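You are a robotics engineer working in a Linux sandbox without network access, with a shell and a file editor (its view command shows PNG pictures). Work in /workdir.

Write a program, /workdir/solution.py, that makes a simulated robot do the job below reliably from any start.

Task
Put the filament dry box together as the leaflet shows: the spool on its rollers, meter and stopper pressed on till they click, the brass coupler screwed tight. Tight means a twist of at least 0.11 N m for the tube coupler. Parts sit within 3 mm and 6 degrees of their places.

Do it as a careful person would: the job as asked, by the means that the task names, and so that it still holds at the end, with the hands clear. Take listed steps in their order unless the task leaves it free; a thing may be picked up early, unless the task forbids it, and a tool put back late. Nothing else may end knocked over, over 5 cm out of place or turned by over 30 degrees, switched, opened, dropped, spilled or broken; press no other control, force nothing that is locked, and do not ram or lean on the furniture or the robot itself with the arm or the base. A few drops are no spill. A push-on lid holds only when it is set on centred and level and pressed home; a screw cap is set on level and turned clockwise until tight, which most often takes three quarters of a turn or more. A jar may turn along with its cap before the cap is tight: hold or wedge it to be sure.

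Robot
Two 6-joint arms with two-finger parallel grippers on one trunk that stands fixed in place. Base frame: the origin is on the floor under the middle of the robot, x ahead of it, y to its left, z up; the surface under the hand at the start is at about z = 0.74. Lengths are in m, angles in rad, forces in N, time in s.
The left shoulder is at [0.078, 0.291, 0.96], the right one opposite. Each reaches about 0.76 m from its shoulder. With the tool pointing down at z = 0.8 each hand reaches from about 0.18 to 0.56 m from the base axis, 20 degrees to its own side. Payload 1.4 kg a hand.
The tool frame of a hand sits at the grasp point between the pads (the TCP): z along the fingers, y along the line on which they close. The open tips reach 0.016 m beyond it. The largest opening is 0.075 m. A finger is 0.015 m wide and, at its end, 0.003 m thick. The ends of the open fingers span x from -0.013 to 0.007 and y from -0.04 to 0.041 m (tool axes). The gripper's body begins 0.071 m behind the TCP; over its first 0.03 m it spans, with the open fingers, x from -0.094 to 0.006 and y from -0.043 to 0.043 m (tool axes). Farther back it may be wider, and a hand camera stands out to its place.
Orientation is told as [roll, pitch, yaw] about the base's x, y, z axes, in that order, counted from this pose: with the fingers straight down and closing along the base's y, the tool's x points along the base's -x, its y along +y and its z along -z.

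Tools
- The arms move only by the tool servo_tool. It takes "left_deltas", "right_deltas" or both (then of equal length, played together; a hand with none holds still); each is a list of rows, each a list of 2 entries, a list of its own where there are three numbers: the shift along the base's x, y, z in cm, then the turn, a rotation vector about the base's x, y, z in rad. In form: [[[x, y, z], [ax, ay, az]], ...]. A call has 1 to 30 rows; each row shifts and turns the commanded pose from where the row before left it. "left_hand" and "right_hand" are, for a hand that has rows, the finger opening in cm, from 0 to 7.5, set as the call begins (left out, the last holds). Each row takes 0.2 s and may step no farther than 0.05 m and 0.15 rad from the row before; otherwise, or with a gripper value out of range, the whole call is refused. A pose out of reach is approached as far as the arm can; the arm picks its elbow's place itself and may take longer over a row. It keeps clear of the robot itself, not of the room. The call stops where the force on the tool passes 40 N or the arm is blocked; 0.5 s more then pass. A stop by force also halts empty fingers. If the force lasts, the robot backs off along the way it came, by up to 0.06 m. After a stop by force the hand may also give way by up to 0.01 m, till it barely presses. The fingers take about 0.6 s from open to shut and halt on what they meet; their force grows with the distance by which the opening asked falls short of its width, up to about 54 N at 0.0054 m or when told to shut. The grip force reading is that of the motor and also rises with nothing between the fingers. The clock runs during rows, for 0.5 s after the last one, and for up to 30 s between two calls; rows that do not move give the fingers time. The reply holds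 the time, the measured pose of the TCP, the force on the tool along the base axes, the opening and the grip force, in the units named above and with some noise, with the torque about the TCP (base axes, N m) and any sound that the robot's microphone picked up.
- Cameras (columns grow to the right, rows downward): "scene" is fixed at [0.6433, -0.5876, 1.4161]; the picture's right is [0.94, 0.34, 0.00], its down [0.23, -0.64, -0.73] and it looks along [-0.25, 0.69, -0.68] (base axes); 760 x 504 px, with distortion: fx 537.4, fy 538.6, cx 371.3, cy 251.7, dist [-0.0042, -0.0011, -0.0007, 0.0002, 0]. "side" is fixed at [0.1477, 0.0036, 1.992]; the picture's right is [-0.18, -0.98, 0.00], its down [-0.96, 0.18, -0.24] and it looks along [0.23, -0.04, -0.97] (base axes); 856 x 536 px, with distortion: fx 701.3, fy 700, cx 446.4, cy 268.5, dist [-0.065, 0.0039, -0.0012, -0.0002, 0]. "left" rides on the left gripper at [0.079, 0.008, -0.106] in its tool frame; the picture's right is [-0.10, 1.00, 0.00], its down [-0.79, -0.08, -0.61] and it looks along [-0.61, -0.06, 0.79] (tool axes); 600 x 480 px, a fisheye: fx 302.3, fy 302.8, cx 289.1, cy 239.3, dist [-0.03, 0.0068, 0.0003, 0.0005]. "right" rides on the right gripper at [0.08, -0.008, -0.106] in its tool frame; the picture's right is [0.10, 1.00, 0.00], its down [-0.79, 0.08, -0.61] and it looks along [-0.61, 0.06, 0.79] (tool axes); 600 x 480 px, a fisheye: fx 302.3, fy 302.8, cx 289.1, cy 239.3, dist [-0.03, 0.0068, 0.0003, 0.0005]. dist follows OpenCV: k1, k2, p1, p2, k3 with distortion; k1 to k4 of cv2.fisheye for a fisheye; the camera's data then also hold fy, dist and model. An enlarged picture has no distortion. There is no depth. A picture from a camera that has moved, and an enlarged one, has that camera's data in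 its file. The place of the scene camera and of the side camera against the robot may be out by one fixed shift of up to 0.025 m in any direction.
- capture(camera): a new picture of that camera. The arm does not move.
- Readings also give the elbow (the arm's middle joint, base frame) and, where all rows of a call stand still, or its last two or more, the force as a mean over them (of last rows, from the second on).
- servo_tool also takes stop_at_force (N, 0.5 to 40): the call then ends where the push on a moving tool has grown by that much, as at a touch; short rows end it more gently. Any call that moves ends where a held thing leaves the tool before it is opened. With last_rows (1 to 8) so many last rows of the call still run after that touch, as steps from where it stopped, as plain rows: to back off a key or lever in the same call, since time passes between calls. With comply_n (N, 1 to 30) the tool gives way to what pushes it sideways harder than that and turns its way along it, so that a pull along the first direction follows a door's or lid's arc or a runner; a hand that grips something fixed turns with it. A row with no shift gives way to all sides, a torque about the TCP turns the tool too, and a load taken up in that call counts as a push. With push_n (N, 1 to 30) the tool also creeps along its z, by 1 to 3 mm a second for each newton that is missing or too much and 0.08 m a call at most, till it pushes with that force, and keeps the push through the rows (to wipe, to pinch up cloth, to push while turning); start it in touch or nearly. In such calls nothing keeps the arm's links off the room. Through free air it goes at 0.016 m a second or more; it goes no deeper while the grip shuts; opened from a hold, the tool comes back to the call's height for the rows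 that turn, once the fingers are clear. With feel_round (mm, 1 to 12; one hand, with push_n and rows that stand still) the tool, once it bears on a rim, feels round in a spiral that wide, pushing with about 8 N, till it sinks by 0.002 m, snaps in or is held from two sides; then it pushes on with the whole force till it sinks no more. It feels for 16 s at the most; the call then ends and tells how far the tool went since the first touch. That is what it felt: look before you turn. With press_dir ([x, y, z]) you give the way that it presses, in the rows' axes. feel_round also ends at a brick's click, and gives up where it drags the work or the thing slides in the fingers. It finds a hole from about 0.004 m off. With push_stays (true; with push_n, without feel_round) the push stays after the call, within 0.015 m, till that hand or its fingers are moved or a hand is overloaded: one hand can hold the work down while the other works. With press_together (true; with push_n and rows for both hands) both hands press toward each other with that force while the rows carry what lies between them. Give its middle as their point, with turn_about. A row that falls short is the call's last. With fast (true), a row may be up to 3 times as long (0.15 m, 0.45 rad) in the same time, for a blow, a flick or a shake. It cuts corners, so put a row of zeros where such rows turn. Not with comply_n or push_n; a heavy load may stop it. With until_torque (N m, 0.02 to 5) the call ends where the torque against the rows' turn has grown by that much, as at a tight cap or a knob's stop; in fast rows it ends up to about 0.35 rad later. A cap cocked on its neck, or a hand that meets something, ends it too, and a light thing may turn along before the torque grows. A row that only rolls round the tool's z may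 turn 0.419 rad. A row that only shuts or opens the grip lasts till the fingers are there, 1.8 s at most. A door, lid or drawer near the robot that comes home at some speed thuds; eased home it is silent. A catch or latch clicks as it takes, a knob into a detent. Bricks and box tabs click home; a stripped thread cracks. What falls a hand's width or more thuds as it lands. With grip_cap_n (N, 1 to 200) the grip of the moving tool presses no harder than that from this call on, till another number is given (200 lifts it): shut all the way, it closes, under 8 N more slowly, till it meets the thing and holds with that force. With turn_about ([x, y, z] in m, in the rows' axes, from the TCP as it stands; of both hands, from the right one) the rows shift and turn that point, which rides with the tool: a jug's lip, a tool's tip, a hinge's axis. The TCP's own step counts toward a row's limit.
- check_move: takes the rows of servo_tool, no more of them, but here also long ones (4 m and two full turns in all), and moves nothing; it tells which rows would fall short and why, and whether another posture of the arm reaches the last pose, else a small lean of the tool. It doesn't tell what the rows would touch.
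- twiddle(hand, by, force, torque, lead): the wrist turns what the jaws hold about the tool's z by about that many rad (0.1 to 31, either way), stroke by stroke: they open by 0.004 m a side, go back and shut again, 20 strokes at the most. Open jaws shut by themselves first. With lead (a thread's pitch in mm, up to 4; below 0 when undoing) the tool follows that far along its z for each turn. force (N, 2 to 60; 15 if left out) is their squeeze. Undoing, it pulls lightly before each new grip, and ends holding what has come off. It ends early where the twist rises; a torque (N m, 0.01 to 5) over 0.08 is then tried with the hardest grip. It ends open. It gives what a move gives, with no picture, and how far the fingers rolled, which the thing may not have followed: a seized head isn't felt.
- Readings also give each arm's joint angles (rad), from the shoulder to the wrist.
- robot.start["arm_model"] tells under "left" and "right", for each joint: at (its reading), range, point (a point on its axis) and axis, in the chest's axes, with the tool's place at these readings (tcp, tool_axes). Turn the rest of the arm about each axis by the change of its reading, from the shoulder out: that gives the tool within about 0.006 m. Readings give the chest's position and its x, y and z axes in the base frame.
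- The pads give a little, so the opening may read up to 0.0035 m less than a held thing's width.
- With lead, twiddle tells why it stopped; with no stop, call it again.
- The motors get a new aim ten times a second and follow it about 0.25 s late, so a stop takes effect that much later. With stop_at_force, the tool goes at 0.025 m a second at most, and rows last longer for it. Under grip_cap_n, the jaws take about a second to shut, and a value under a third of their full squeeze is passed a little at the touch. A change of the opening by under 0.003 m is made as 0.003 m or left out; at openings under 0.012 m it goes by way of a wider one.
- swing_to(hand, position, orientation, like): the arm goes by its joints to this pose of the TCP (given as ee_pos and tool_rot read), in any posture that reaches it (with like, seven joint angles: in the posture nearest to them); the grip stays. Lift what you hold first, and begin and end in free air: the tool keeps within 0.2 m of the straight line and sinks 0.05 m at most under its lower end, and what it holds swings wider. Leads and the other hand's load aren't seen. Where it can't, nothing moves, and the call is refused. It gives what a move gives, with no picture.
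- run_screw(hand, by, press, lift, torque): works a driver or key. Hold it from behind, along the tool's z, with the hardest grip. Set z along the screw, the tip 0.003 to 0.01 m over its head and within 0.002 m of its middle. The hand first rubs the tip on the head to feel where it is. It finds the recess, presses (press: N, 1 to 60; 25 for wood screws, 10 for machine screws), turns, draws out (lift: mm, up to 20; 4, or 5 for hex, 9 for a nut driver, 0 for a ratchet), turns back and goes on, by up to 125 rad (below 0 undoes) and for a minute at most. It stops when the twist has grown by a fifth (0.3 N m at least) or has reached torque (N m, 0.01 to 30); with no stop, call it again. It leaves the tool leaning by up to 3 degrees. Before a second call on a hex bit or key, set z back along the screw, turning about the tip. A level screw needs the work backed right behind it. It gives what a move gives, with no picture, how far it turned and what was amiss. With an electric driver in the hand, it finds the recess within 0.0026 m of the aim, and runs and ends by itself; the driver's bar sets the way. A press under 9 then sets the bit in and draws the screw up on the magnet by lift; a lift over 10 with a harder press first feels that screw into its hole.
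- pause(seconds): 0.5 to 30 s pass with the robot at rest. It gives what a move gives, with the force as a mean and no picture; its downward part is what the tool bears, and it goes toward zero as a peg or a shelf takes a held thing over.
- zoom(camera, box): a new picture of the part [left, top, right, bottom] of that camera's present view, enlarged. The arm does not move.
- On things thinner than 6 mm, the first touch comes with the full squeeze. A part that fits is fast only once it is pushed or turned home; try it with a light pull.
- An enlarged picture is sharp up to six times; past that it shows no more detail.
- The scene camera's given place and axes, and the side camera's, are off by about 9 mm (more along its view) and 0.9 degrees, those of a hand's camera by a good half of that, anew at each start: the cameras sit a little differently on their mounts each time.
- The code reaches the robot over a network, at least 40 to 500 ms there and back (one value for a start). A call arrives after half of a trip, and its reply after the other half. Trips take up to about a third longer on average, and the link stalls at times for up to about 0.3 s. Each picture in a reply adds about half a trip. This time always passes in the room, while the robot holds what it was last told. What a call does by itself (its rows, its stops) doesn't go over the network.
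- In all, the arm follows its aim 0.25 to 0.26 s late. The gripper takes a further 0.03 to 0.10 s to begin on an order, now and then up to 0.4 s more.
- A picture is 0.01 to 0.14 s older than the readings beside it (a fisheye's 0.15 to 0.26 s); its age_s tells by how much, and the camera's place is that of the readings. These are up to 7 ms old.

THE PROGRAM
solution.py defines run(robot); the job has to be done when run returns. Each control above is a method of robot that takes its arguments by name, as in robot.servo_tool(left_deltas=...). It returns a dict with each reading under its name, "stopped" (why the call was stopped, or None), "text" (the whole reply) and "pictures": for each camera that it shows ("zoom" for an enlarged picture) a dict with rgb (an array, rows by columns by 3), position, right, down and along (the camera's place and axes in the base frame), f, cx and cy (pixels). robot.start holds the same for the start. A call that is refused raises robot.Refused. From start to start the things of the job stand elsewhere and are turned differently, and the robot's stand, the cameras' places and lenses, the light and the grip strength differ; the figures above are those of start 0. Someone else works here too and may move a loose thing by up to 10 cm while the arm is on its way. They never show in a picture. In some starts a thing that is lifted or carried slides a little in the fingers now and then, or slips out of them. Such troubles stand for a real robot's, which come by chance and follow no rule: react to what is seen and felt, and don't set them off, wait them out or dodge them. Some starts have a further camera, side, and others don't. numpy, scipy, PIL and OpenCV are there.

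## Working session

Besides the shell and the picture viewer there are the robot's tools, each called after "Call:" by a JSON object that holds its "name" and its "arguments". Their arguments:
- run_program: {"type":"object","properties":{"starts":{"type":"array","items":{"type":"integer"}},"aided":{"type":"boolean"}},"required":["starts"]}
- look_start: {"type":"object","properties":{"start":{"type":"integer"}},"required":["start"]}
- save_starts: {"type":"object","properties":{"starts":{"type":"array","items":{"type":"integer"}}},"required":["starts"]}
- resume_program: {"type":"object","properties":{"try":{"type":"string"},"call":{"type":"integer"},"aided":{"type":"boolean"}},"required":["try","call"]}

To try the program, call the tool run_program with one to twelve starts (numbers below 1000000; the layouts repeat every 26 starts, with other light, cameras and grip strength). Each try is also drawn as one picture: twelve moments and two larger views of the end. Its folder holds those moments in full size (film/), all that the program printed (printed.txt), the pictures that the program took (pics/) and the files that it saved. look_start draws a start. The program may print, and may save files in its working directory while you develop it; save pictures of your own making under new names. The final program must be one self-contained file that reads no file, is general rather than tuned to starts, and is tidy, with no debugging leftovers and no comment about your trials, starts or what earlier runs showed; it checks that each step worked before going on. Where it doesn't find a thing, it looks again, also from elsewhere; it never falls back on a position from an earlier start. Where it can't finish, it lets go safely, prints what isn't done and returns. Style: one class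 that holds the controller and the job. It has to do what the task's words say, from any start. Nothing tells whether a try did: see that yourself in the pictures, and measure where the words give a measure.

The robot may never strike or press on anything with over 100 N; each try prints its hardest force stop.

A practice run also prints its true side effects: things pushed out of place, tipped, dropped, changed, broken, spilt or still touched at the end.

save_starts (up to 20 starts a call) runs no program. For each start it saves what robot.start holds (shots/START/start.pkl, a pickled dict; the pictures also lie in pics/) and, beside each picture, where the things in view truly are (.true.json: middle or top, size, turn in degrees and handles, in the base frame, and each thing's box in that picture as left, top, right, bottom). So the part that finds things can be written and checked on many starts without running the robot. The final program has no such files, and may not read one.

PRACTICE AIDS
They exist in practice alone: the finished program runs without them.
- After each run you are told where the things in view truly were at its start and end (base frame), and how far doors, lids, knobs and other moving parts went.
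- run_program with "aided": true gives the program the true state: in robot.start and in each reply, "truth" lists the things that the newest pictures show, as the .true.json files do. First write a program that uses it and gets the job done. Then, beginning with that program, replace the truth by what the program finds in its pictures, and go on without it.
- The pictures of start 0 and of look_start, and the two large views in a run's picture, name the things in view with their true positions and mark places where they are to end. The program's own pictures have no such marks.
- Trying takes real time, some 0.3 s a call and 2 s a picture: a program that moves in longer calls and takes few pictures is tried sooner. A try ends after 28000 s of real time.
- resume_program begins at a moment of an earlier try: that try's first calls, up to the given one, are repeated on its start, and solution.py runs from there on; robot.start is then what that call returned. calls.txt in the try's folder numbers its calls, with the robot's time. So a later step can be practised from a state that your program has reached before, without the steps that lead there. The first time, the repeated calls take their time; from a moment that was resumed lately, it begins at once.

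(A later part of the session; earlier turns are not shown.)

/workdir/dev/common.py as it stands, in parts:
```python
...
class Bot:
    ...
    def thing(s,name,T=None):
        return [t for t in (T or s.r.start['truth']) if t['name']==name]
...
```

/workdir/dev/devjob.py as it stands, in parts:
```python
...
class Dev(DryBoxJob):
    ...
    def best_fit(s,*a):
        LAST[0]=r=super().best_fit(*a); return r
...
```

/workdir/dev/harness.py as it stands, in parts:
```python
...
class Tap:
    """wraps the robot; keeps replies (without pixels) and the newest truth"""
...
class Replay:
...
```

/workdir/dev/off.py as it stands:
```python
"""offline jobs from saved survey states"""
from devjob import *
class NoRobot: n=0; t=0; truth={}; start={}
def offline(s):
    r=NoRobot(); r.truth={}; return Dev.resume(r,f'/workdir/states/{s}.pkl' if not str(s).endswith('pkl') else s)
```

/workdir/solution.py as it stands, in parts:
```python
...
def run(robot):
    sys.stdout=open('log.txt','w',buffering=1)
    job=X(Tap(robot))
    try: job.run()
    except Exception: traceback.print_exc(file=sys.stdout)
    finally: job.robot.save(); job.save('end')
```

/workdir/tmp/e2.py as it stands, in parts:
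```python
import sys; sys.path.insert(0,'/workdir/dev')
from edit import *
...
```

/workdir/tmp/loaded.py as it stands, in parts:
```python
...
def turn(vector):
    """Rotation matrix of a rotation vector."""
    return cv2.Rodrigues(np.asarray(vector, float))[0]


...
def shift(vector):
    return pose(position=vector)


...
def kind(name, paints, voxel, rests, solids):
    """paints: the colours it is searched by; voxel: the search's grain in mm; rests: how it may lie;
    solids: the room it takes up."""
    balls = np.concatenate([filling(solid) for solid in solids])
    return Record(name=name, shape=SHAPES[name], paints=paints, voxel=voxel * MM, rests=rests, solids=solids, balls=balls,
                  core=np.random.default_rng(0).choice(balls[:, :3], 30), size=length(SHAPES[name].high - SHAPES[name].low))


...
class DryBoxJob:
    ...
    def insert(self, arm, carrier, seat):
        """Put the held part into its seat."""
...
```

```bash
cd /workdir; sed -n '/TAKE coupler/,$p' runs/025_start12/log.txt | grep -v "MOVED" | cut -c1-220 | tail -90
```

```text
[388 720s]   dip: off [0.2 0.5 6.1] rim 8.0
[390 724s]   lower: off [-0.1  0.3  2.7] F [ 1.9  1.  10. ] 2 steps
[391 724s]   hold open 20.9 sup 0.57 seen 0.58 moved [ 0.3 -0.  -0.1 -1.4 -4.3  0.3]
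[392 724s]   refit hood sup 0.49 seen 0.08 moved [ 0.1 -0.5 -1.4 -0.2  1.4  2. ]
[392 724s]   entered True [0.5 4. ] 0.5deg [([76.2, 17.3, 163.5], 180.0, 0)]
[394 734s]   stroke 0.16 False 28 [  -0.2   -0.     1.2   -4.7   -2.7 -236.1] F [ 2.   0.8 -0.1] T [50.  0. 50.] [(103.0, 0.909), (-63.0, 0.837)]
[395 740s]   stroke 0.08 False 23 [  -0.8   -0.3    0.2   -1.9    3.3 -995.4] F [4.1 0.  0.3] T [-70.   0.  70.] [(46.0, 0.909), (-63.0, 0.838)]
[399 745s]   refit hood sup 0.51 seen 0.06 moved [-1.5 -1.6  1.6 -1.9 -2.1  1.1]
[399 745s]   refit coupler sup 0.77 seen 0.72 moved [-1.4 -2.5  0.2 -9.1  7.9  1.1]
[399 745s]   rate coupler [0.6 3.4] 0.6deg True False 0.20
[399 745s] TAKE coupler right cost 2.16 width 22 tilt 10 to hood
[402 758s]   refit coupler sup 0.78 seen 0.70 moved [-0.  -0.3  0.  15.6  4.9  3.7]
[403 761s]   settle [-0.1 -1.1  3.1] -> [-0.1 -1.1  3.1 -1.1 -5.9 -6.6] 0 steps
[405 763s]   refit coupler sup 0.72 seen 0.69 moved [ 0.7 -0.6  0.7  0.7 -4.4  5.2]
[406 765s]   settle [ 2.  -0.7 -1.7] -> [-0.5  0.   0.5  5.1  4.5  7.3] 1 steps
[409 776s]   stroke 0.16 False 28 [  -0.5   -0.4    0.1   -3.4   -3.1 -236.1] F [4.9 0.2 1.1] T [-30. 160.  70.] [(33.0, 0.909), (-63.0, 0.837)]
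[412 796s]   stroke 0.08 False 83 [  -3.4    2.1   -0.4   22.1    5.4 2671.6] F [-3.1 -0.9  0.1] T [-50.   0.  90.] [(-175.0, 0.909), (-63.0, 0.838)]
[416 802s]   refit hood sup 0.51 seen 0.07 moved [-0.7 -0.6 -0.5 -0.5  2.4 -3.8]
[416 802s]   refit coupler sup 0.77 seen 0.71 moved [ 2.8  0.8 -1.1 -1.4 19.5  4.2]
[416 802s]   rate coupler [0.6 3. ] 0.5deg True False 0.81
[416 802s] TAKE coupler right cost 2.16 width 22 tilt 10 to hood
[419 814s]   refit coupler sup 0.75 seen 0.71 moved [ 0.2 -0.7  0.3 15.4  3.  -0.6]
[422 820s]   settle [1.7 1.  1.6] -> [-0.4 -0.9 -2.3  0.3 12.5 -8.6] 2 steps
[424 822s]   refit coupler sup 0.71 seen 0.69 moved [ 0.4 -0.6 -0.5 -0.7 -1.2  1.1]
[427 828s]   settle [ 1.9  1.2 -1.2] -> [-0.1 -0.5 -1.  -5.7 11.7 -0.7] 3 steps
[430 839s]   stroke 0.16 False 28 [  -0.4   -0.1   -0.    -2.2   -0.4 -238.6] F [ 3.5 -0.4  0.3] T [10. 90. 70.] [(171.0, 0.908), (-63.0, 0.837)]
[433 859s]   stroke 0.08 False 82 [  -2.4    2.2   -0.4   12.     0.6 2718.7] F [-2.9 -0.8 -0. ] T [-50.  10.  70.] [(-32.0, 0.909), (-63.0, 0.838)]
[437 865s]   refit hood sup 0.49 seen 0.06 moved [-0.  -0.3 -0.  -1.2  2.9 -3.3]
[437 865s]   refit coupler sup 0.73 seen 0.70 moved [ 0.9  2.  -0.3  0.8 16.8 -1.6]
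[437 865s]   rate coupler [0.6 2.6] 0.2deg True False 1.42
[437 865s] TAKE coupler right cost 2.16 width 22 tilt 10 to hood
[440 878s]   refit coupler sup 0.74 seen 0.71 moved [-1.4 -1.5  0.3 14.8  8.7 -7.7]
[442 882s]   settle [0.5 1.7 2.2] -> [ 0.8 -0.1 -0.3 -4.7  0.5  2.9] 1 steps
[444 884s]   refit coupler sup 0.71 seen 0.69 moved [ 1.9  0.3 -0.3 -0.8 -4.7  2.7]
[445 886s]   settle [ 2.4  0.2 -2.1] -> [ 0.2  0.1 -1.  -6.6  4.9  0. ] 1 steps
[448 898s]   stroke 0.16 False 28 [  -0.4   -0.1   -0.    -5.1   -1.7 -238.7] F [ 0.  -1.3  3. ] T [-20.  30.  50.] [(-45.0, 0.908), (-63.0, 0.837)]
[451 917s]   stroke 0.08 False 83 [  -2.6    2.4    0.6   14.4   -5.3 2672.6] F [-2.5 -1.1 -1.8] T [10. 60. 50.] [(108.0, 0.908), (-63.0, 0.838)]
[455 923s]   refit hood sup 0.48 seen 0.06 moved [ 0.3 -0.7  0.2  0.4  0.6 -0.1]
[455 923s]   refit coupler sup 0.73 seen 0.71 moved [ 1.   3.5 -1.7  0.1 25.2 -1.6]
[455 923s]   rate coupler [0.8 2.2] 0.1deg True False 2.03
[455 923s] TAKE coupler right cost 2.16 width 22 tilt 10 to hood
[458 936s]   refit coupler sup 0.74 seen 0.70 moved [ -1.4  -0.9   0.1  13.9  10.  -12.2]
[460 940s]   settle [1.1 1.1 2.5] -> [-1.1 -0.1 -0.  -7.   5.4 -0. ] 1 steps
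[462 942s]   refit coupler sup 0.73 seen 0.67 moved [ 1.4 -0.1 -0.6 -1.5 -6.2  3.8]
[463 944s]   settle [ 2.8 -0.6 -3.2] -> [-0.4 -0.   0.9  1.2 -4.6  2. ] 1 steps
[466 956s]   stroke 0.16 False 28 [  -0.3   -0.6   -0.2   -0.4    1.1 -235.1] F [-2.   0.3  2.1] T [ -80. -140.   20.] [(95.0, 0.907), (-63.0, 0.837)]
[469 977s]   stroke 0.08 False 82 [  -2.7    2.2    0.7   11.    -9.3 2715. ] F [-3.3 -1.4 -0.6] T [ 50. 200.  90.] [(-111.0, 0.908), (-63.0, 0.838)]
[473 983s]   refit hood sup 0.47 seen 0.06 moved [-0.2 -0.2 -0.2 -0.6 -0.9 -0.6]
[473 983s]   refit coupler sup 0.74 seen 0.71 moved [ 1.   2.6 -1.1  4.8 34.5  1.1]
[473 983s]   rate coupler [0.8 1.6] 0.4deg True False 2.64
[473 983s] TAKE coupler right cost 2.00 width 22 tilt 1 to hood
[476 995s]   refit coupler sup 0.70 seen 0.67 moved [ 0.  -1.2 -0.2 13.   5.4 -5.6]
[478 999s]   settle [-0.8  3.3 -1.5] -> [ 1.2 -0.6  1.7 -1.9 -3.7 -6.2] 1 steps
[480 1002s]   refit coupler sup 0.70 seen 0.62 moved [ 0.5 -0.6 -0.1 -6.6 -6.2  6. ]
[481 1004s]   settle [ 1.1 -1.5 -1.8] -> [-1.  -0.3  0.3 -0.4  0.8  5.4] 1 steps
[484 1015s]   stroke 0.16 False 28 [  -1.     0.2   -0.    -3.    -2.2 -230.8] F [-3.  -1.9 -0.8] T [-80.  30.  80.] [(-124.0, 0.906), (-64.0, 0.838)]
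[486 1028s]   !! ['stopped in row 17 (right hand): the torque grew by the amount asked.']
[486 1028s]   stroke 0.08 True 85 [   -0.3     1.     -0.2     2.3   -15.3 -1964.1] F [-0.7 -0.2 -0.3] T [-190.   30.  -30.] [(124.0, 0.906), (-64.0, 0.838)]
[488 1033s]   !! ['stopped in row 10 (right hand): the torque grew by the amount asked.']
[488 1033s]   stroke 0.16 True 28 [ -0.2   1.1   0.3  -5.1  -6.5 -35.4] F [-1.   0.1  0.5] T [10.  0. 30.] [(123.0, 0.906), (-64.0, 0.837)]
[490 1037s]   !! ['stopped in row 7 (right hand): the torque grew by the amount asked.']
[490 1037s]   stroke 0.16 True 28 [ -0.2   0.9  -0.1  -1.   -4.9 -19.4] F [-0.4 -0.5 -0.1] T [50.  0. 80.] [(122.0, 0.906), (-64.0, 0.837)]
[491 1038s] PROBE
[492 1040s]   probe 12 turned -1.9 T [20. 40. 30.] [(122.0, 0.906), (-64.0, 0.837)]
[493 1041s]   probe 24 turned -1.9 T [10. 30. 60.] [(122.0, 0.906), (-64.0, 0.837)]
[494 1043s]   probe 36 turned -3.7 T [ 40.  50. 230.] [(122.0, 0.906), (-64.0, 0.837)]
[495 1044s]   probe 48 turned -8.6 T [ 70.  50. 260.] [(122.0, 0.906), (-64.0, 0.837)]
[496 1046s]   probe 60 turned -19.6 T [150. -30. 240.] [(121.0, 0.906), (-64.0, 0.837)]
[497 1048s]   probe 72 turned -31.1 T [150. -10. 210.] [(121.0, 0.906), (-64.0, 0.837)]
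[498 1049s]   probe 84 turned -40.5 T [110.  10. 200.] [(120.0, 0.906), (-64.0, 0.838)]
[499 1051s]   probe 96 turned -53.2 T [170.  10. 240.] [(120.0, 0.906), (-64.0, 0.838)]
[503 1056s]   refit hood sup 0.46 seen 0.05 moved [  0.1   2.2  -0.2   3.5  -3.6 -12.4]
[503 1056s]   refit coupler sup 0.76 seen 0.62 moved [-0.2 -1.4 -0.1  1.  45.2 -5.9]
[503 1056s]   rate coupler [0.3 1. ] 0.3deg True True 3.00
[503 1056s] PLACED coupler [([77.0, 14.6, 160.5], 183.0, 0)]
[503 1056s] INSPECT ['hood', 'stopper', 'meter', 'coupler']
[505 1062s]   refit base sup 0.00 seen 0.00 moved [0. 0. 0. 0. 0. 0.]
[505 1062s]   refit hood sup 0.70 seen 0.21 moved [ 0.  -0.2  1.  -2.9  0.8 -6.7]
[505 1062s]   rate hood [3.3 0.1] 1.6deg True False 0.00
[506 1062s]   refit hood sup 0.59 seen 0.15 moved [-0.6  1.7  0.1  8.3  1.9  1.9]
[506 1062s]   refit stopper sup 0.74 seen 0.58 moved [ 0.7 -0.6 -0.8  4.7  0.1 -1.5]
[506 1062s]   rate stopper [0.7 1.1] 0.3deg True True 0.00
[507 1062s]   refit hood sup 0.55 seen 0.13 moved [ 0.2  0.5  0.1  4.2 -1.2 -0.2]
[507 1062s]   refit meter sup 0.62 seen 0.70 moved [-0.6 -0.1 -0.4 36.1 53.7 -0.8]
[507 1062s]   rate meter [0.1 0.4] 1.9deg True True 0.00
[508 1062s]   refit hood sup 0.55 seen 0.07 moved [ 0.1 -0.1 -0.   2.  -0.3  0. ]
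[508 1062s]   refit coupler sup 0.74 seen 0.65 moved [ 0.4 -0.1 -0.1  8.7 -1.5  2.5]
[508 1062s]   rate coupler [0.2 0.9] 0.5deg True True 3.00
The dry box is put together.
[509 1072s] checkpoint end
```

```bash
cd /workdir; sed -n '/TAKE spool/,$p' runs/025_start5/log.txt | cut -c1-200 | head -120
```

```text
[295 439s] TAKE spool right cost 0.19 width 44 tilt 4 to base
[299 454s]   refit spool sup 0.40 seen 0.57 moved [  2.1  -0.9   1.7  46.    7.7 -16.8]
[300 457s]   settle [-0.3  0.8 -0.4] -> [-0.3  0.8 -0.4  0.6  2.   2.4] 0 steps
[302 459s]   refit spool sup 0.37 seen 0.52 moved [-0.5 -0.1  0.3 -3.4 -2.1  0.2]
[303 461s]   settle [-0.8 -1.6  0.3] -> [  0.2   0.7   1.2   1.2  -2.9 -10.2] 1 steps
[306 465s]   hold open 43.9 sup 0.32 seen 0.48 moved [ -0.4   0.    0.3  -3.5 -17.6   5.5]
[308 471s]   hold open 43.9 sup 0.36 seen 0.49 moved [ 0.3 -0.2  0.7  5.2 13.5  1.4]
[309 471s]   refit base sup 0.28 seen 0.20 moved [ 0.2  1.3  0.7  4.4  1.1 -1.3]
[311 475s]   hold open 43.9 sup 0.37 seen 0.49 moved [-0.  -0.1 -0.2  0.3 -3.5  1.1]
[312 475s]   refit base sup 0.28 seen 0.21 moved [-0.7 -0.4 -0.   2.8 -0.9  0.9]
[314 479s]   hold open 43.9 sup 0.39 seen 0.49 moved [-0.1  0.1 -0.1 -0.8  0.8 -1.6]
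[315 479s]   refit base sup 0.36 seen 0.19 moved [  4.    0.8   0.5   6.1 -10.5  -0.2]
[317 484s]   settle [ 5.1  2.4 -6.4] -> [  0.1   0.2   1.4   2.7  -6.5 -14.9] 2 steps
[318 484s]   hold open 43.9 sup 0.39 seen 0.49 moved [ 0.1  0.   0.3 -0.2 15.3  0.2]
[319 484s]   refit base sup 0.36 seen 0.21 moved [-0.3  0.3  0.   1.2  0.9  2.8]
[321 489s]   settle [0.5 0.1 2.2] -> [  0.    0.1   0.9  -0.1 -20.3  -1.1] 2 steps
[322 489s]   hold open 43.9 sup 0.38 seen 0.48 moved [-0.   0.1 -0.1 -1.5 -1.9 -0.6]
[323 489s]   refit base sup 0.36 seen 0.20 moved [0.7 0.5 0.7 1.1 0.2 0.3]
[323 489s]   settle [ 0.3 -0.1  1.5] -> [  0.3  -0.1   1.5  -1.8 -19.7  -2.8] 0 steps
[324 493s]   dip: off [ 0.7 -0.4  4.7] rim 4.5
[326 496s]   lower: off [-0.2 -0.2 -0.8] F [1.  1.1 5.3] 2 steps
[327 496s]   hold open 43.9 sup 0.39 seen 0.47 moved [ 0.  -0.1 -0.1  0.6 -1.1  0.9]
[328 496s]   refit base sup 0.38 seen 0.20 moved [-0.3  0.1 -0.8  0.6 -1.4  0.7]
[328 496s]   entered True [0.4 0. ] 0.4deg [([1.2, 0.8, 79.5], -179.0, 35)]
[332 504s]   refit base sup 0.34 seen 0.25 moved [ 0.7 -0.2  1.   0.5  0.6  0. ]
[332 504s]   refit spool sup 0.51 seen 0.56 moved [-0.9  1.3  1.3 13.6 -3.2 -3.8]
[332 504s]   rate spool [0.4 0.8] 0.3deg True False 0.00
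[332 504s] PLACED spool [([-1.0, 0.2, 79.5], -180.0, 36)]
[332 504s] INSPECT ['cartridge 1', 'cartridge 2', 'spool']
[337 522s]   refit base sup 0.29 seen 0.09 moved [-5.2  0.3  2.2 39.2 13.6 25.7]
[337 522s]   refit cartridge 1 sup 0.47 seen 0.43 moved [  0.1   1.3  -2.1 -31.7 -33.2 -31.7]
[337 522s]   rate cartridge 1 [2.3 0.1] 3.4deg True False 0.00
[338 522s]   refit base sup 0.10 seen 0.06 moved [ 0.1 -0.1  0.2  0.3 -0.9 -2.5]
[338 522s]   refit cartridge 2 sup 0.43 seen 0.12 moved [  0.   -3.   -1.2 -33.1  -4.5 -24.1]
[338 522s]   rate cartridge 2 [3.4 0.7] 4.6deg True False 0.00
[339 522s]   refit base sup 0.20 seen 0.14 moved [-0.3  0.  -0.8 -2.5  0.2 -5.7]
[339 522s]   refit spool sup 0.56 seen 0.53 moved [  0.5   2.5  -3.6 -48.2 -12.6 -23.2]
[339 522s]   rate spool [2.1 2.9] 2.9deg True False 0.00
[339 522s] TAKE hood left cost 0.61 width 44 tilt 31 to base
[341 531s]   refit hood sup 0.26 seen 0.75 moved [  0.9   8.6   0.5  63.1 -10.3 -10. ]
[342 535s]   settle [-0.7  0.2  2.2] -> [-0.7  0.2  2.2  3.  -2.  -0.1] 0 steps
[344 537s]   refit hood sup 0.34 seen 0.71 moved [ 0.  -0.1 -1.4  5.4  2.3  7.7]
[344 537s]   settle [-0.5  0.8 -0.5] -> [-0.5  0.8 -0.5  7.6 -3.   5.8] 0 steps
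[347 543s]   hold open 43.9 sup 0.32 seen 0.73 moved [-1.8 -0.6  0.1 -0.4 -2.4 -6.7]
[350 554s]   hold open 43.9 sup 0.35 seen 0.73 moved [-0.  -0.  -0.1 -0.2 -0.2 -0.4]
[351 554s]   refit base sup 0.00 seen 0.01 moved [ 0. -0.  0. -0.  0.  0.]
[353 558s]   hold open 43.9 sup 0.35 seen 0.72 moved [-0.   0.  -0.  -0.2 -0.1 -0. ]
[354 558s]   refit base sup 0.00 seen 0.01 moved [ 0. -0.  0. -0.  0.  0.]
[356 564s]   hold open 43.9 sup 0.36 seen 0.63 moved [-0.1 -0.1  0.   1.1 -0.4  0.2]
[357 564s]   refit base sup 0.05 seen 0.02 moved [ 0.  -0.3  0.   0.2  0.   0.3]
[359 569s]   hold open 43.9 sup 0.37 seen 0.55 moved [-0.1  0.   0.1 -0.6 -0.4 -0.2]
[360 569s]   refit base sup 0.13 seen 0.05 moved [ 1.2 -0.9  0.2  0.3 -0.2  0.3]
[362 573s]   hold open 43.9 sup 0.39 seen 0.49 moved [-0.  -0.  -0.  -0.2 -0.6 -0.2]
[363 573s]   refit base sup 0.19 seen 0.07 moved [ 0.6 -1.4  0.3  0.9 -1.5 -4.6]
[365 578s]   settle [ 1.2 -1.7 -3.1] -> [-0.3  0.1  0.1  5.3  4.1  2.5] 2 steps
[366 578s]   hold open 43.9 sup 0.40 seen 0.48 moved [ 0.  -0.   0.  -0.2  0.1 -0.3]
[367 578s]   refit base sup 0.17 seen 0.09 moved [ 0.4 -1.2  0.4  1.2 -2.3 -7.4]
Trying again: the base is not where it was.
[367 578s]   entered False [ 3.  23.6] 0.4deg [([-1.2, -0.8, 116.5], -179.0, 3)]
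[369 587s]   hold open 43.9 sup 0.34 seen 0.73 moved [ 0.2  0.  -0.1  0.   1.3  0.5]
[370 595s]   MOVED spool to [473. -35. 789.] from [[461.0, 35.0, 825.0]]
Trying again: the left hand met something.
[371 596s]   entered False [159.9  45.9] 18.0deg [([-94.2, -133.5, 137.5], 167.0, 6)]
Trying again: the left hand met something.
[373 600s]   entered False [159.9  45.6] 18.1deg [([-94.2, -133.5, 136.5], 166.0, 6)]
Trying again: the left hand met something.
[375 605s]   entered False [160.1  45.6] 18.1deg [([-94.4, -134.5, 136.5], 166.0, 6)]
Trying again: the left hand met something.
[377 609s]   entered False [160.6  45.6] 18.1deg [([-94.4, -134.5, 136.5], 166.0, 6)]
Trying again: the left hand met something.
[379 614s]   entered False [160.2  45.3] 18.2deg [([-94.4, -134.5, 136.5], 166.0, 6)]
Trying again: the left hand met something.
[381 618s]   entered False [160.   45.2] 18.2deg [([-94.4, -134.5, 136.5], 166.0, 6)]
Trying again: the left hand met something.
Giving up: the hood could not be fitted.
[383 623s]   entered False [160.4  45.2] 18.2deg [([-94.4, -134.5, 136.5], 166.0, 6)]
[388 632s]   lower: off [ 3.1 -7.8 55.2] F [ 0.7 -2.4  1.9] 3 steps
Not done: hood, stopper, meter, coupler.
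[393 644s] checkpoint end
```

```bash
cd /workdir; cp runs/025_start12/state_survey.pkl states/12.pkl; cat dev/ov.py; ls runs/025_start5/o_03[3-6]* | xargs -n1 basename | tr '\n' ' '; python3 dev/ov.py runs/025_start5 337 367 5 380
```

```text
"""montage of overlay shots: ov.py run first last [cols] [w]"""
import sys,glob,os; from mont import *
fs=[f for f in sorted(glob.glob(sys.argv[1]+'/o_*.jpg')) if int(sys.argv[2])<=int(os.path.basename(f)[2:6])<=int(sys.argv[3])]
mont([cv2.imread(f)[...,::-1] for f in fs],int(sys.argv[4]) if len(sys.argv)>4 else 5,int(sys.argv[5]) if len(sys.argv)>5 else 300,'/workdir/tmp/m.png',[os.path.basename(f)[2:-4] for f in fs])
o_0332_base.jpg o_0332_spool.jpg o_0337_base.jpg o_0337_cartridge1.jpg o_0338_base.jpg o_0338_cartridge2.jpg o_0339_base.jpg o_0339_spool.jpg o_0341_hood.jpg o_0344_hood.jpg o_0347_hold.jpg o_0350_hold.jpg o_0351_base.jpg o_0353_hold.jpg o_0354_base.jpg o_0356_hold.jpg o_0357_base.jpg o_0359_hold.jpg o_0360_base.jpg o_0362_hold.jpg o_0363_base.jpg o_0366_hold.jpg o_0367_base.jpg o_0369_hold.jpg 
```

View /workdir/tmp/m.png

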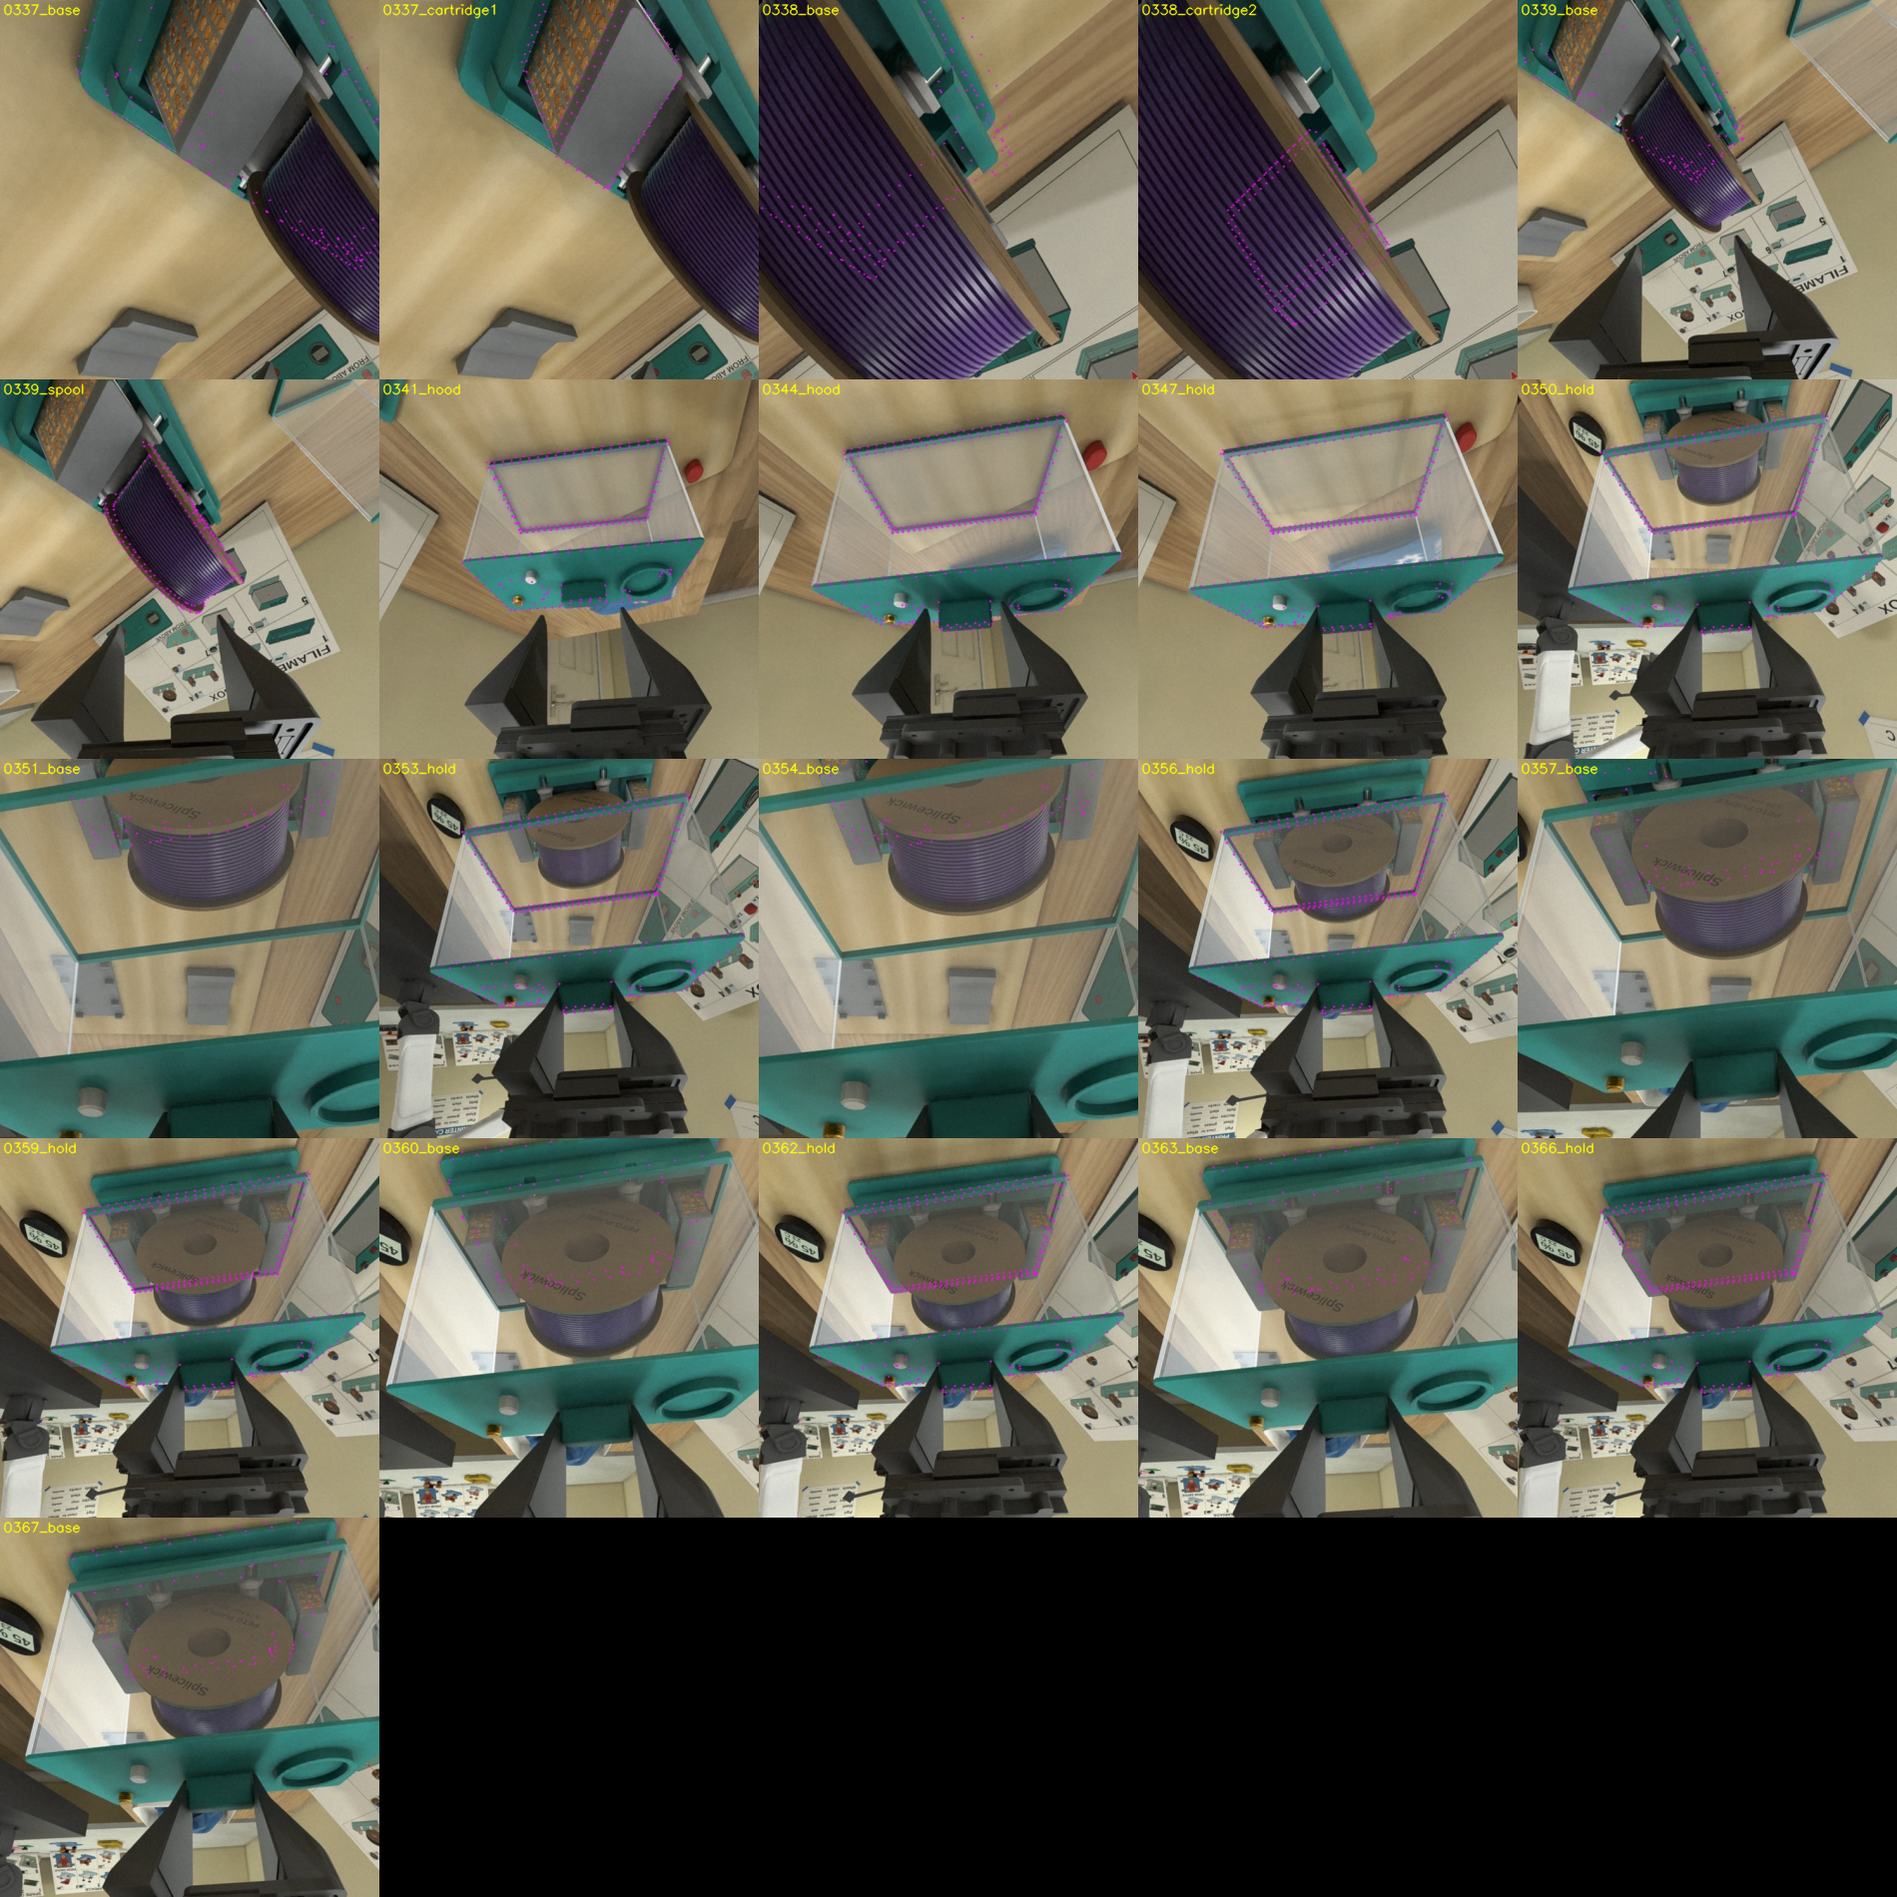

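```bash
cd /workdir; cat dev/views.py; grep -h "refit" runs/02[0-5]_*/log.txt | awk '{n=$4; if($5=="1"||$5=="2"){s=$7;v=$9}else{s=$6;v=$8}; if(s<0.3) print n,s,v}' | sort | awk '{a[$1]=a[$1]" "$2"/"$3} END{for(k in a) print k,a[k]}'; grep -h " hold " runs/02[0-5]_*/log.txt | awk '$7<0.3{print $5,$7,$9}' | sort | tr '\n' ';'
```

```text
"""rebuild hand views of a recorded run offline: V=RunViews(run); V.view(call)"""
from off import *
class RunViews:
    def __init__(s,run,state='state_end.pkl'):
        s.job=offline(f'{run}/{state}'); s.R=Replay(run); s.log=s.R.log; s.file={}; fs=list(s.R.files)
        for i,(n,k,r) in enumerate(s.log):
            if not isinstance(r,str) and r.get('pictures'): s.file[i+1]=fs.pop(0)
    def truth(s,i,name):
        for j in range(i-1,-1,-1):
            T=[t for t in s.log[j][2].get('truth',[]) if NAMES.get(t['name'])==name] if not isinstance(s.log[j][2],str) else []
            if T: return [(t['centre'],t['yaw'],t['tilt']) for t in T]
    def view(s,i):
        n,k,r=s.log[i-1]; arm=s.job.arms[k['camera']=='right']; p=dict(list(r['pictures'].values())[0])
        p['rgb']=cv2.imread(s.file[i])[...,::-1].copy()
        op=[x[2][arm.name+'_opening'] for x in s.log[:i] if not isinstance(x[2],str) and arm.name+'_opening' in x[2]][-1]
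        joints=solve_joints(inverse(arm.foot)@lens_pose(p)@inverse(arm.reported_mount))
        lens=arm.lens if n=='capture' else {key:p[key] for key in('f','cx','cy')}
        return s.job.posed(Record(rgb=p['rgb'],lens=lens,arm=arm,joints=joints,opening=op))
  /
base  0.00/0.00 0.00/0.01 0.00/0.01 0.00/0.01 0.00/0.01 0.00/0.01 0.00/0.01 0.00/0.01 0.00/0.01 0.00/0.02 0.00/0.02 0.01/0.01 0.01/0.01 0.01/0.03 0.04/0.07 0.05/0.02 0.06/0.13 0.10/0.06 0.11/0.12 0.12/0.01 0.13/0.05 0.13/0.06 0.16/0.15 0.17/0.04 0.17/0.09 0.19/0.03 0.19/0.07 0.20/0.14 0.20/0.14 0.21/0.15 0.21/0.18 0.23/0.05 0.25/0.06 0.25/0.13 0.26/0.11 0.26/0.21 0.26/0.25 0.28/0.08 0.28/0.20 0.28/0.21 0.29/0.09 0.29/0.21
cartridge  0.25/0.60 0.27/0.43 0.27/0.54 0.29/0.47
stopper  0.02/0.66 0.04/0.63 0.26/0.58
spool  0.05/0.33
roller  0.15/0.66 0.17/0.66 0.21/0.71 0.23/0.72
hood  0.03/0.24 0.10/0.16 0.20/0.16 0.20/0.20 0.25/0.14 0.25/0.17 0.26/0.75 0.29/0.21
16.2 0.28 0.46;20.7 0.28 0.50;21.7 0.29 0.40;49.6 0.24 0.55;49.6 0.25 0.39;49.6 0.27 0.56;49.6 0.29 0.57;
```

```bash
cd /workdir; cat > tmp/g1.py <<'E'
import sys; sys.path.insert(0,'/workdir/dev')
from devjob import *
import copy
out=open(f'/workdir/tmp/g1_{sys.argv[2]}.txt','w',buffering=1); rng=np.random.default_rng(1)
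class X(Dev):
    def shot(s,*a): pass
    def log(s,*a): pass
    def refit(s,thing,view,spread=(0.003,0.04)):
        st=copy.deepcopy(s.random.bit_generator.state); row=[]
        if thing.kind.size>0.1:
            wide=(0.005,min(0.1,0.006/thing.kind.size))
            for d in (0.03,0.06):
                f=s.best_fit(thing,view,shift(turn(Z*rng.uniform(0,7))@X_*d)@thing.pose,np.diag(np.repeat(spread,3)),np.diag(np.repeat(wide,3))); row.append(f'{f.support:.2f}/{f.seen:.2f}')
        s.random.bit_generator.state=st
        r=super().refit(thing,view,spread); f=LAST[0]
        if row: print(s.robot.n,thing.name,[a.held.name for a in s.arms if a.held],f'{f.support:.2f}/{f.seen:.2f}','gone:',*row,file=out)
        return r
X_=np.eye(3)[0]
job=X(Tap(Replay(sys.argv[1])))
try: job.run()
except Done as e: print(e,file=out)
E
(timeout 560 python3 tmp/g1.py runs/025_start5 a >/dev/null 2>tmp/err_a &  timeout 560 python3 tmp/g1.py runs/025_start12 b >/dev/null 2>tmp/err_b; wait); cat tmp/err_a tmp/err_b | tail -5; paste -d'|' tmp/g1_a.txt tmp/g1_b.txt | column -t -s'|' | cut -c1-150
```

```text
bash: column: command not found
```

```bash
cd /workdir; cat tmp/g1_a.txt; echo; cat tmp/g1_b.txt
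```

```text
54 base ['roller 1'] 0.63/0.19 gone: 0.30/0.23 0.31/0.12
57 base ['roller 1'] 0.67/0.18 gone: 0.19/0.13 0.32/0.11
62 base ['roller 1'] 0.67/0.18 gone: 0.20/0.15 0.07/0.20
67 base ['roller 1'] 0.68/0.17 gone: 0.11/0.14 0.07/0.21
72 base ['roller 1'] 0.67/0.18 gone: 0.21/0.20 0.33/0.11
77 base ['roller 1'] 0.67/0.18 gone: 0.22/0.18 0.09/0.23
80 base ['roller 1'] 0.69/0.18 gone: 0.14/0.19 0.02/0.09
87 base ['roller 1'] 0.67/0.17 gone: 0.16/0.16 0.29/0.19
91 base [] 0.64/0.12 gone: 0.11/0.11 0.09/0.15
103 base ['roller 2'] 0.73/0.21 gone: 0.15/0.23 0.13/0.20
106 base ['roller 2'] 0.73/0.21 gone: 0.21/0.20 0.11/0.16
111 base ['roller 2'] 0.72/0.21 gone: 0.41/0.15 0.08/0.19
116 base ['roller 2'] 0.73/0.21 gone: 0.31/0.22 0.17/0.12
121 base ['roller 2'] 0.74/0.21 gone: 0.41/0.17 0.06/0.18
125 base ['roller 2'] 0.73/0.21 gone: 0.08/0.21 0.30/0.20
130 base ['roller 2'] 0.73/0.21 gone: 0.43/0.15 0.02/0.20
139 base ['roller 2'] 0.73/0.21 gone: 0.13/0.18 0.03/0.13
142 base ['roller 2'] 0.73/0.21 gone: 0.12/0.16 0.31/0.20
147 base ['roller 2'] 0.73/0.21 gone: 0.37/0.22 0.11/0.12
152 base ['roller 2'] 0.74/0.21 gone: 0.42/0.17 0.31/0.20
155 base ['roller 2'] 0.73/0.21 gone: 0.16/0.19 0.10/0.20
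161 base ['roller 2'] 0.73/0.21 gone: 0.11/0.15 0.16/0.11
165 base [] 0.70/0.14 gone: 0.14/0.12 0.04/0.08
183 base ['cartridge 1'] 0.55/0.11 gone: 0.28/0.16 0.03/0.08
186 base ['cartridge 1'] 0.54/0.11 gone: 0.09/0.11 0.09/0.11
190 base ['cartridge 1'] 0.54/0.11 gone: 0.16/0.11 0.02/0.09
195 base ['cartridge 1'] 0.55/0.10 gone: 0.13/0.11 0.10/0.10
200 base ['cartridge 1'] 0.54/0.11 gone: 0.11/0.11 0.05/0.11
205 base ['cartridge 1'] 0.56/0.11 gone: 0.08/0.09 0.07/0.16
209 base ['cartridge 1'] 0.56/0.11 gone: 0.33/0.10 0.21/0.21
218 base ['cartridge 1'] 0.52/0.10 gone: 0.11/0.11 0.23/0.11
222 base [] 0.51/0.09 gone: 0.08/0.11 0.01/0.08
236 base ['cartridge 2'] 0.55/0.16 gone: 0.12/0.15 0.07/0.09
239 base ['cartridge 2'] 0.53/0.13 gone: 0.10/0.14 0.04/0.10
242 base ['cartridge 2'] 0.55/0.13 gone: 0.13/0.12 0.37/0.13
247 base ['cartridge 2'] 0.48/0.14 gone: 0.04/0.12 0.27/0.09
252 base ['cartridge 2'] 0.49/0.14 gone: 0.31/0.14 0.04/0.09
257 base ['cartridge 2'] 0.49/0.14 gone: 0.18/0.11 0.28/0.16
260 base ['cartridge 2'] 0.51/0.14 gone: 0.06/0.11 0.27/0.16
268 base ['cartridge 2'] 0.54/0.13 gone: 0.12/0.13 0.17/0.13
271 base ['cartridge 2'] 0.51/0.13 gone: 0.05/0.12 0.09/0.10
276 base ['cartridge 2'] 0.57/0.13 gone: 0.05/0.12 0.02/0.12
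279 base ['cartridge 2'] 0.50/0.13 gone: 0.18/0.14 0.21/0.15
286 base ['cartridge 2'] 0.58/0.12 gone: 0.12/0.11 0.02/0.15
290 base [] 0.51/0.14 gone: 0.17/0.11 0.05/0.05
292 base [] 0.57/0.09 gone: 0.01/0.17 0.04/0.08
293 base [] 0.52/0.11 gone: 0.17/0.10 0.37/0.16
294 base [] 0.61/0.10 gone: 0.13/0.08 0.03/0.18
295 base [] 0.52/0.10 gone: 0.23/0.11 0.02/0.08
299 spool [] 0.40/0.57 gone: 0.09/0.57 0.04/0.36
302 spool [] 0.37/0.52 gone: 0.05/0.35 0.16/0.56
309 base ['spool'] 0.28/0.20 gone: 0.24/0.14 0.01/0.18
312 base ['spool'] 0.28/0.21 gone: 0.04/0.15 0.00/0.13
315 base ['spool'] 0.36/0.19 gone: 0.29/0.17 0.00/0.15
319 base ['spool'] 0.36/0.21 gone: 0.40/0.13 0.01/0.18
323 base ['spool'] 0.36/0.20 gone: 0.04/0.17 0.01/0.07
328 base ['spool'] 0.38/0.20 gone: 0.06/0.14 0.01/0.19
332 base [] 0.34/0.25 gone: 0.06/0.21 0.00/0.16
332 spool [] 0.51/0.56 gone: 0.17/0.49 0.04/0.53
337 base [] 0.29/0.09 gone: 0.02/0.10 0.05/0.08
338 base [] 0.10/0.06 gone: 0.04/0.01 0.00/0.00
339 base [] 0.20/0.14 gone: 0.00/0.08 0.00/0.08
339 spool [] 0.56/0.53 gone: 0.34/0.49 0.16/0.32
341 hood [] 0.26/0.75 gone: 0.01/0.74 0.14/0.72
344 hood [] 0.34/0.71 gone: 0.02/0.71 0.03/0.67
351 base ['hood'] 0.00/0.01 gone: 0.00/0.00 0.00/0.09
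354 base ['hood'] 0.00/0.01 gone: 0.00/0.03 0.00/0.10
357 base ['hood'] 0.05/0.02 gone: 0.01/0.07 0.00/0.05
360 base ['hood'] 0.13/0.05 gone: 0.00/0.01 0.01/0.08
363 base ['hood'] 0.19/0.07 gone: 0.01/0.04 0.14/0.14
367 base ['hood'] 0.17/0.09 gone: 0.09/0.10 0.09/0.15

53 base ['roller 1'] 0.70/0.21 gone: 0.14/0.19 0.09/0.21
56 base ['roller 1'] 0.69/0.22 gone: 0.08/0.20 0.11/0.19
60 base ['roller 1'] 0.68/0.21 gone: 0.38/0.15 0.06/0.11
65 base ['roller 1'] 0.68/0.21 gone: 0.12/0.25 0.01/0.12
68 base ['roller 1'] 0.69/0.22 gone: 0.23/0.21 0.05/0.21
74 base ['roller 1'] 0.68/0.21 gone: 0.34/0.24 0.17/0.12
78 base [] 0.66/0.16 gone: 0.34/0.12 0.09/0.17
90 base ['roller 2'] 0.66/0.20 gone: 0.34/0.23 0.04/0.15
93 base ['roller 2'] 0.67/0.22 gone: 0.15/0.18 0.02/0.24
96 base ['roller 2'] 0.66/0.21 gone: 0.10/0.23 0.24/0.21
103 base ['roller 2'] 0.66/0.20 gone: 0.38/0.15 0.23/0.22
107 base [] 0.63/0.16 gone: 0.19/0.14 0.18/0.08
118 base ['cartridge 1'] 0.53/0.12 gone: 0.09/0.10 0.19/0.24
121 base ['cartridge 1'] 0.55/0.11 gone: 0.07/0.12 0.27/0.12
126 base ['cartridge 1'] 0.55/0.12 gone: 0.11/0.11 0.08/0.13
132 base ['cartridge 1'] 0.53/0.12 gone: 0.08/0.16 0.02/0.13
136 base [] 0.52/0.10 gone: 0.08/0.14 0.15/0.19
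147 base ['cartridge 2'] 0.59/0.12 gone: 0.13/0.11 0.07/0.11
150 base ['cartridge 2'] 0.58/0.13 gone: 0.15/0.13 0.21/0.09
154 base ['cartridge 2'] 0.57/0.13 gone: 0.12/0.13 0.09/0.11
158 base ['cartridge 2'] 0.57/0.13 gone: 0.12/0.11 0.03/0.16
164 base ['cartridge 2'] 0.61/0.13 gone: 0.13/0.12 0.26/0.22
168 base [] 0.60/0.10 gone: 0.08/0.08 0.06/0.06
170 base [] 0.51/0.23 gone: 0.12/0.21 0.33/0.27
171 base [] 0.51/0.23 gone: 0.02/0.12 0.02/0.13
172 base [] 0.49/0.18 gone: 0.26/0.24 0.07/0.28
173 base [] 0.48/0.16 gone: 0.15/0.18 0.01/0.04
175 spool [] 0.50/0.56 gone: 0.12/0.56 0.17/0.51
178 spool [] 0.43/0.54 gone: 0.13/0.54 0.06/0.48
186 base ['spool'] 0.39/0.08 gone: 0.01/0.06 0.01/0.25
189 base ['spool'] 0.40/0.09 gone: 0.19/0.11 0.00/0.16
192 base ['spool'] 0.38/0.10 gone: 0.01/0.09 0.00/0.03
197 base ['spool'] 0.38/0.10 gone: 0.01/0.06 0.21/0.10
200 base ['spool'] 0.37/0.10 gone: 0.04/0.09 0.01/0.21
203 base ['spool'] 0.36/0.10 gone: 0.02/0.04 0.02/0.15
206 base ['spool'] 0.38/0.10 gone: 0.00/0.13 0.00/0.18
211 base ['spool'] 0.39/0.10 gone: 0.00/0.13 0.01/0.17
215 base [] 0.35/0.18 gone: 0.00/0.13 0.00/0.17
215 spool [] 0.48/0.56 gone: 0.16/0.56 0.04/0.48
217 base [] 0.35/0.11 gone: 0.16/0.17 0.01/0.08
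218 base [] 0.35/0.10 gone: 0.10/0.09 0.23/0.15
219 base [] 0.55/0.15 gone: 0.33/0.19 0.01/0.20
219 spool [] 0.69/0.52 gone: 0.37/0.56 0.09/0.52
221 hood [] 0.50/0.75 gone: 0.23/0.74 0.15/0.74
224 hood [] 0.46/0.71 gone: 0.29/0.71 0.15/0.68
230 base ['hood'] 0.00/0.01 gone: 0.00/0.03 0.00/0.09
233 base ['hood'] 0.00/0.01 gone: 0.00/0.02 0.00/0.10
236 base ['hood'] 0.17/0.04 gone: 0.10/0.08 0.00/0.04
239 base ['hood'] 0.04/0.07 gone: 0.00/0.05 0.00/0.05
242 base ['hood'] 0.26/0.11 gone: 0.12/0.12 0.14/0.13
247 base ['hood'] 0.28/0.08 gone: 0.12/0.07 0.01/0.07
252 base ['hood'] 0.35/0.08 gone: 0.00/0.04 0.01/0.05
257 base ['hood'] 0.38/0.09 gone: 0.00/0.08 0.10/0.12
262 base ['hood'] 0.39/0.09 gone: 0.01/0.05 0.00/0.09
270 base ['hood'] 0.25/0.13 gone: 0.02/0.04 0.00/0.13
274 base [] 0.31/0.12 gone: 0.24/0.15 0.00/0.00
274 hood [] 0.71/0.36 gone: 0.27/0.40 0.19/0.42
289 hood ['stopper'] 0.63/0.20 gone: 0.30/0.32 0.05/0.10
292 hood ['stopper'] 0.63/0.19 gone: 0.30/0.27 0.02/0.08
297 hood ['stopper'] 0.63/0.18 gone: 0.22/0.40 0.04/0.12
302 hood ['stopper'] 0.64/0.17 gone: 0.06/0.27 0.03/0.24
313 hood [] 0.55/0.10 gone: 0.23/0.18 0.00/0.05
327 hood ['meter'] 0.53/0.13 gone: 0.01/0.16 0.01/0.17
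330 hood ['meter'] 0.56/0.13 gone: 0.06/0.16 0.02/0.19
335 hood ['meter'] 0.54/0.13 gone: 0.26/0.17 0.27/0.17
338 hood ['meter'] 0.56/0.13 gone: 0.28/0.18 0.04/0.10
343 hood ['meter'] 0.57/0.14 gone: 0.05/0.17 0.20/0.10
348 hood ['meter'] 0.56/0.13 gone: 0.26/0.12 0.22/0.10
351 hood ['meter'] 0.56/0.13 gone: 0.01/0.11 0.00/0.09
355 hood ['meter'] 0.54/0.13 gone: 0.29/0.13 0.08/0.11
364 hood [] 0.49/0.12 gone: 0.11/0.10 0.07/0.08
376 hood ['coupler'] 0.52/0.11 gone: 0.14/0.11 0.04/0.10
379 hood ['coupler'] 0.50/0.09 gone: 0.12/0.09 0.02/0.19
383 hood ['coupler'] 0.49/0.08 gone: 0.20/0.08 0.16/0.16
387 hood ['coupler'] 0.50/0.09 gone: 0.13/0.09 0.04/0.09
392 hood ['coupler'] 0.49/0.08 gone: 0.05/0.10 0.01/0.05
399 hood [] 0.51/0.06 gone: 0.14/0.05 0.06/0.10
416 hood [] 0.51/0.07 gone: 0.00/0.07 0.11/0.22
437 hood [] 0.49/0.06 gone: 0.00/0.06 0.01/0.02
455 hood [] 0.48/0.06 gone: 0.00/0.05 0.06/0.08
473 hood [] 0.47/0.06 gone: 0.01/0.06 0.07/0.04
```

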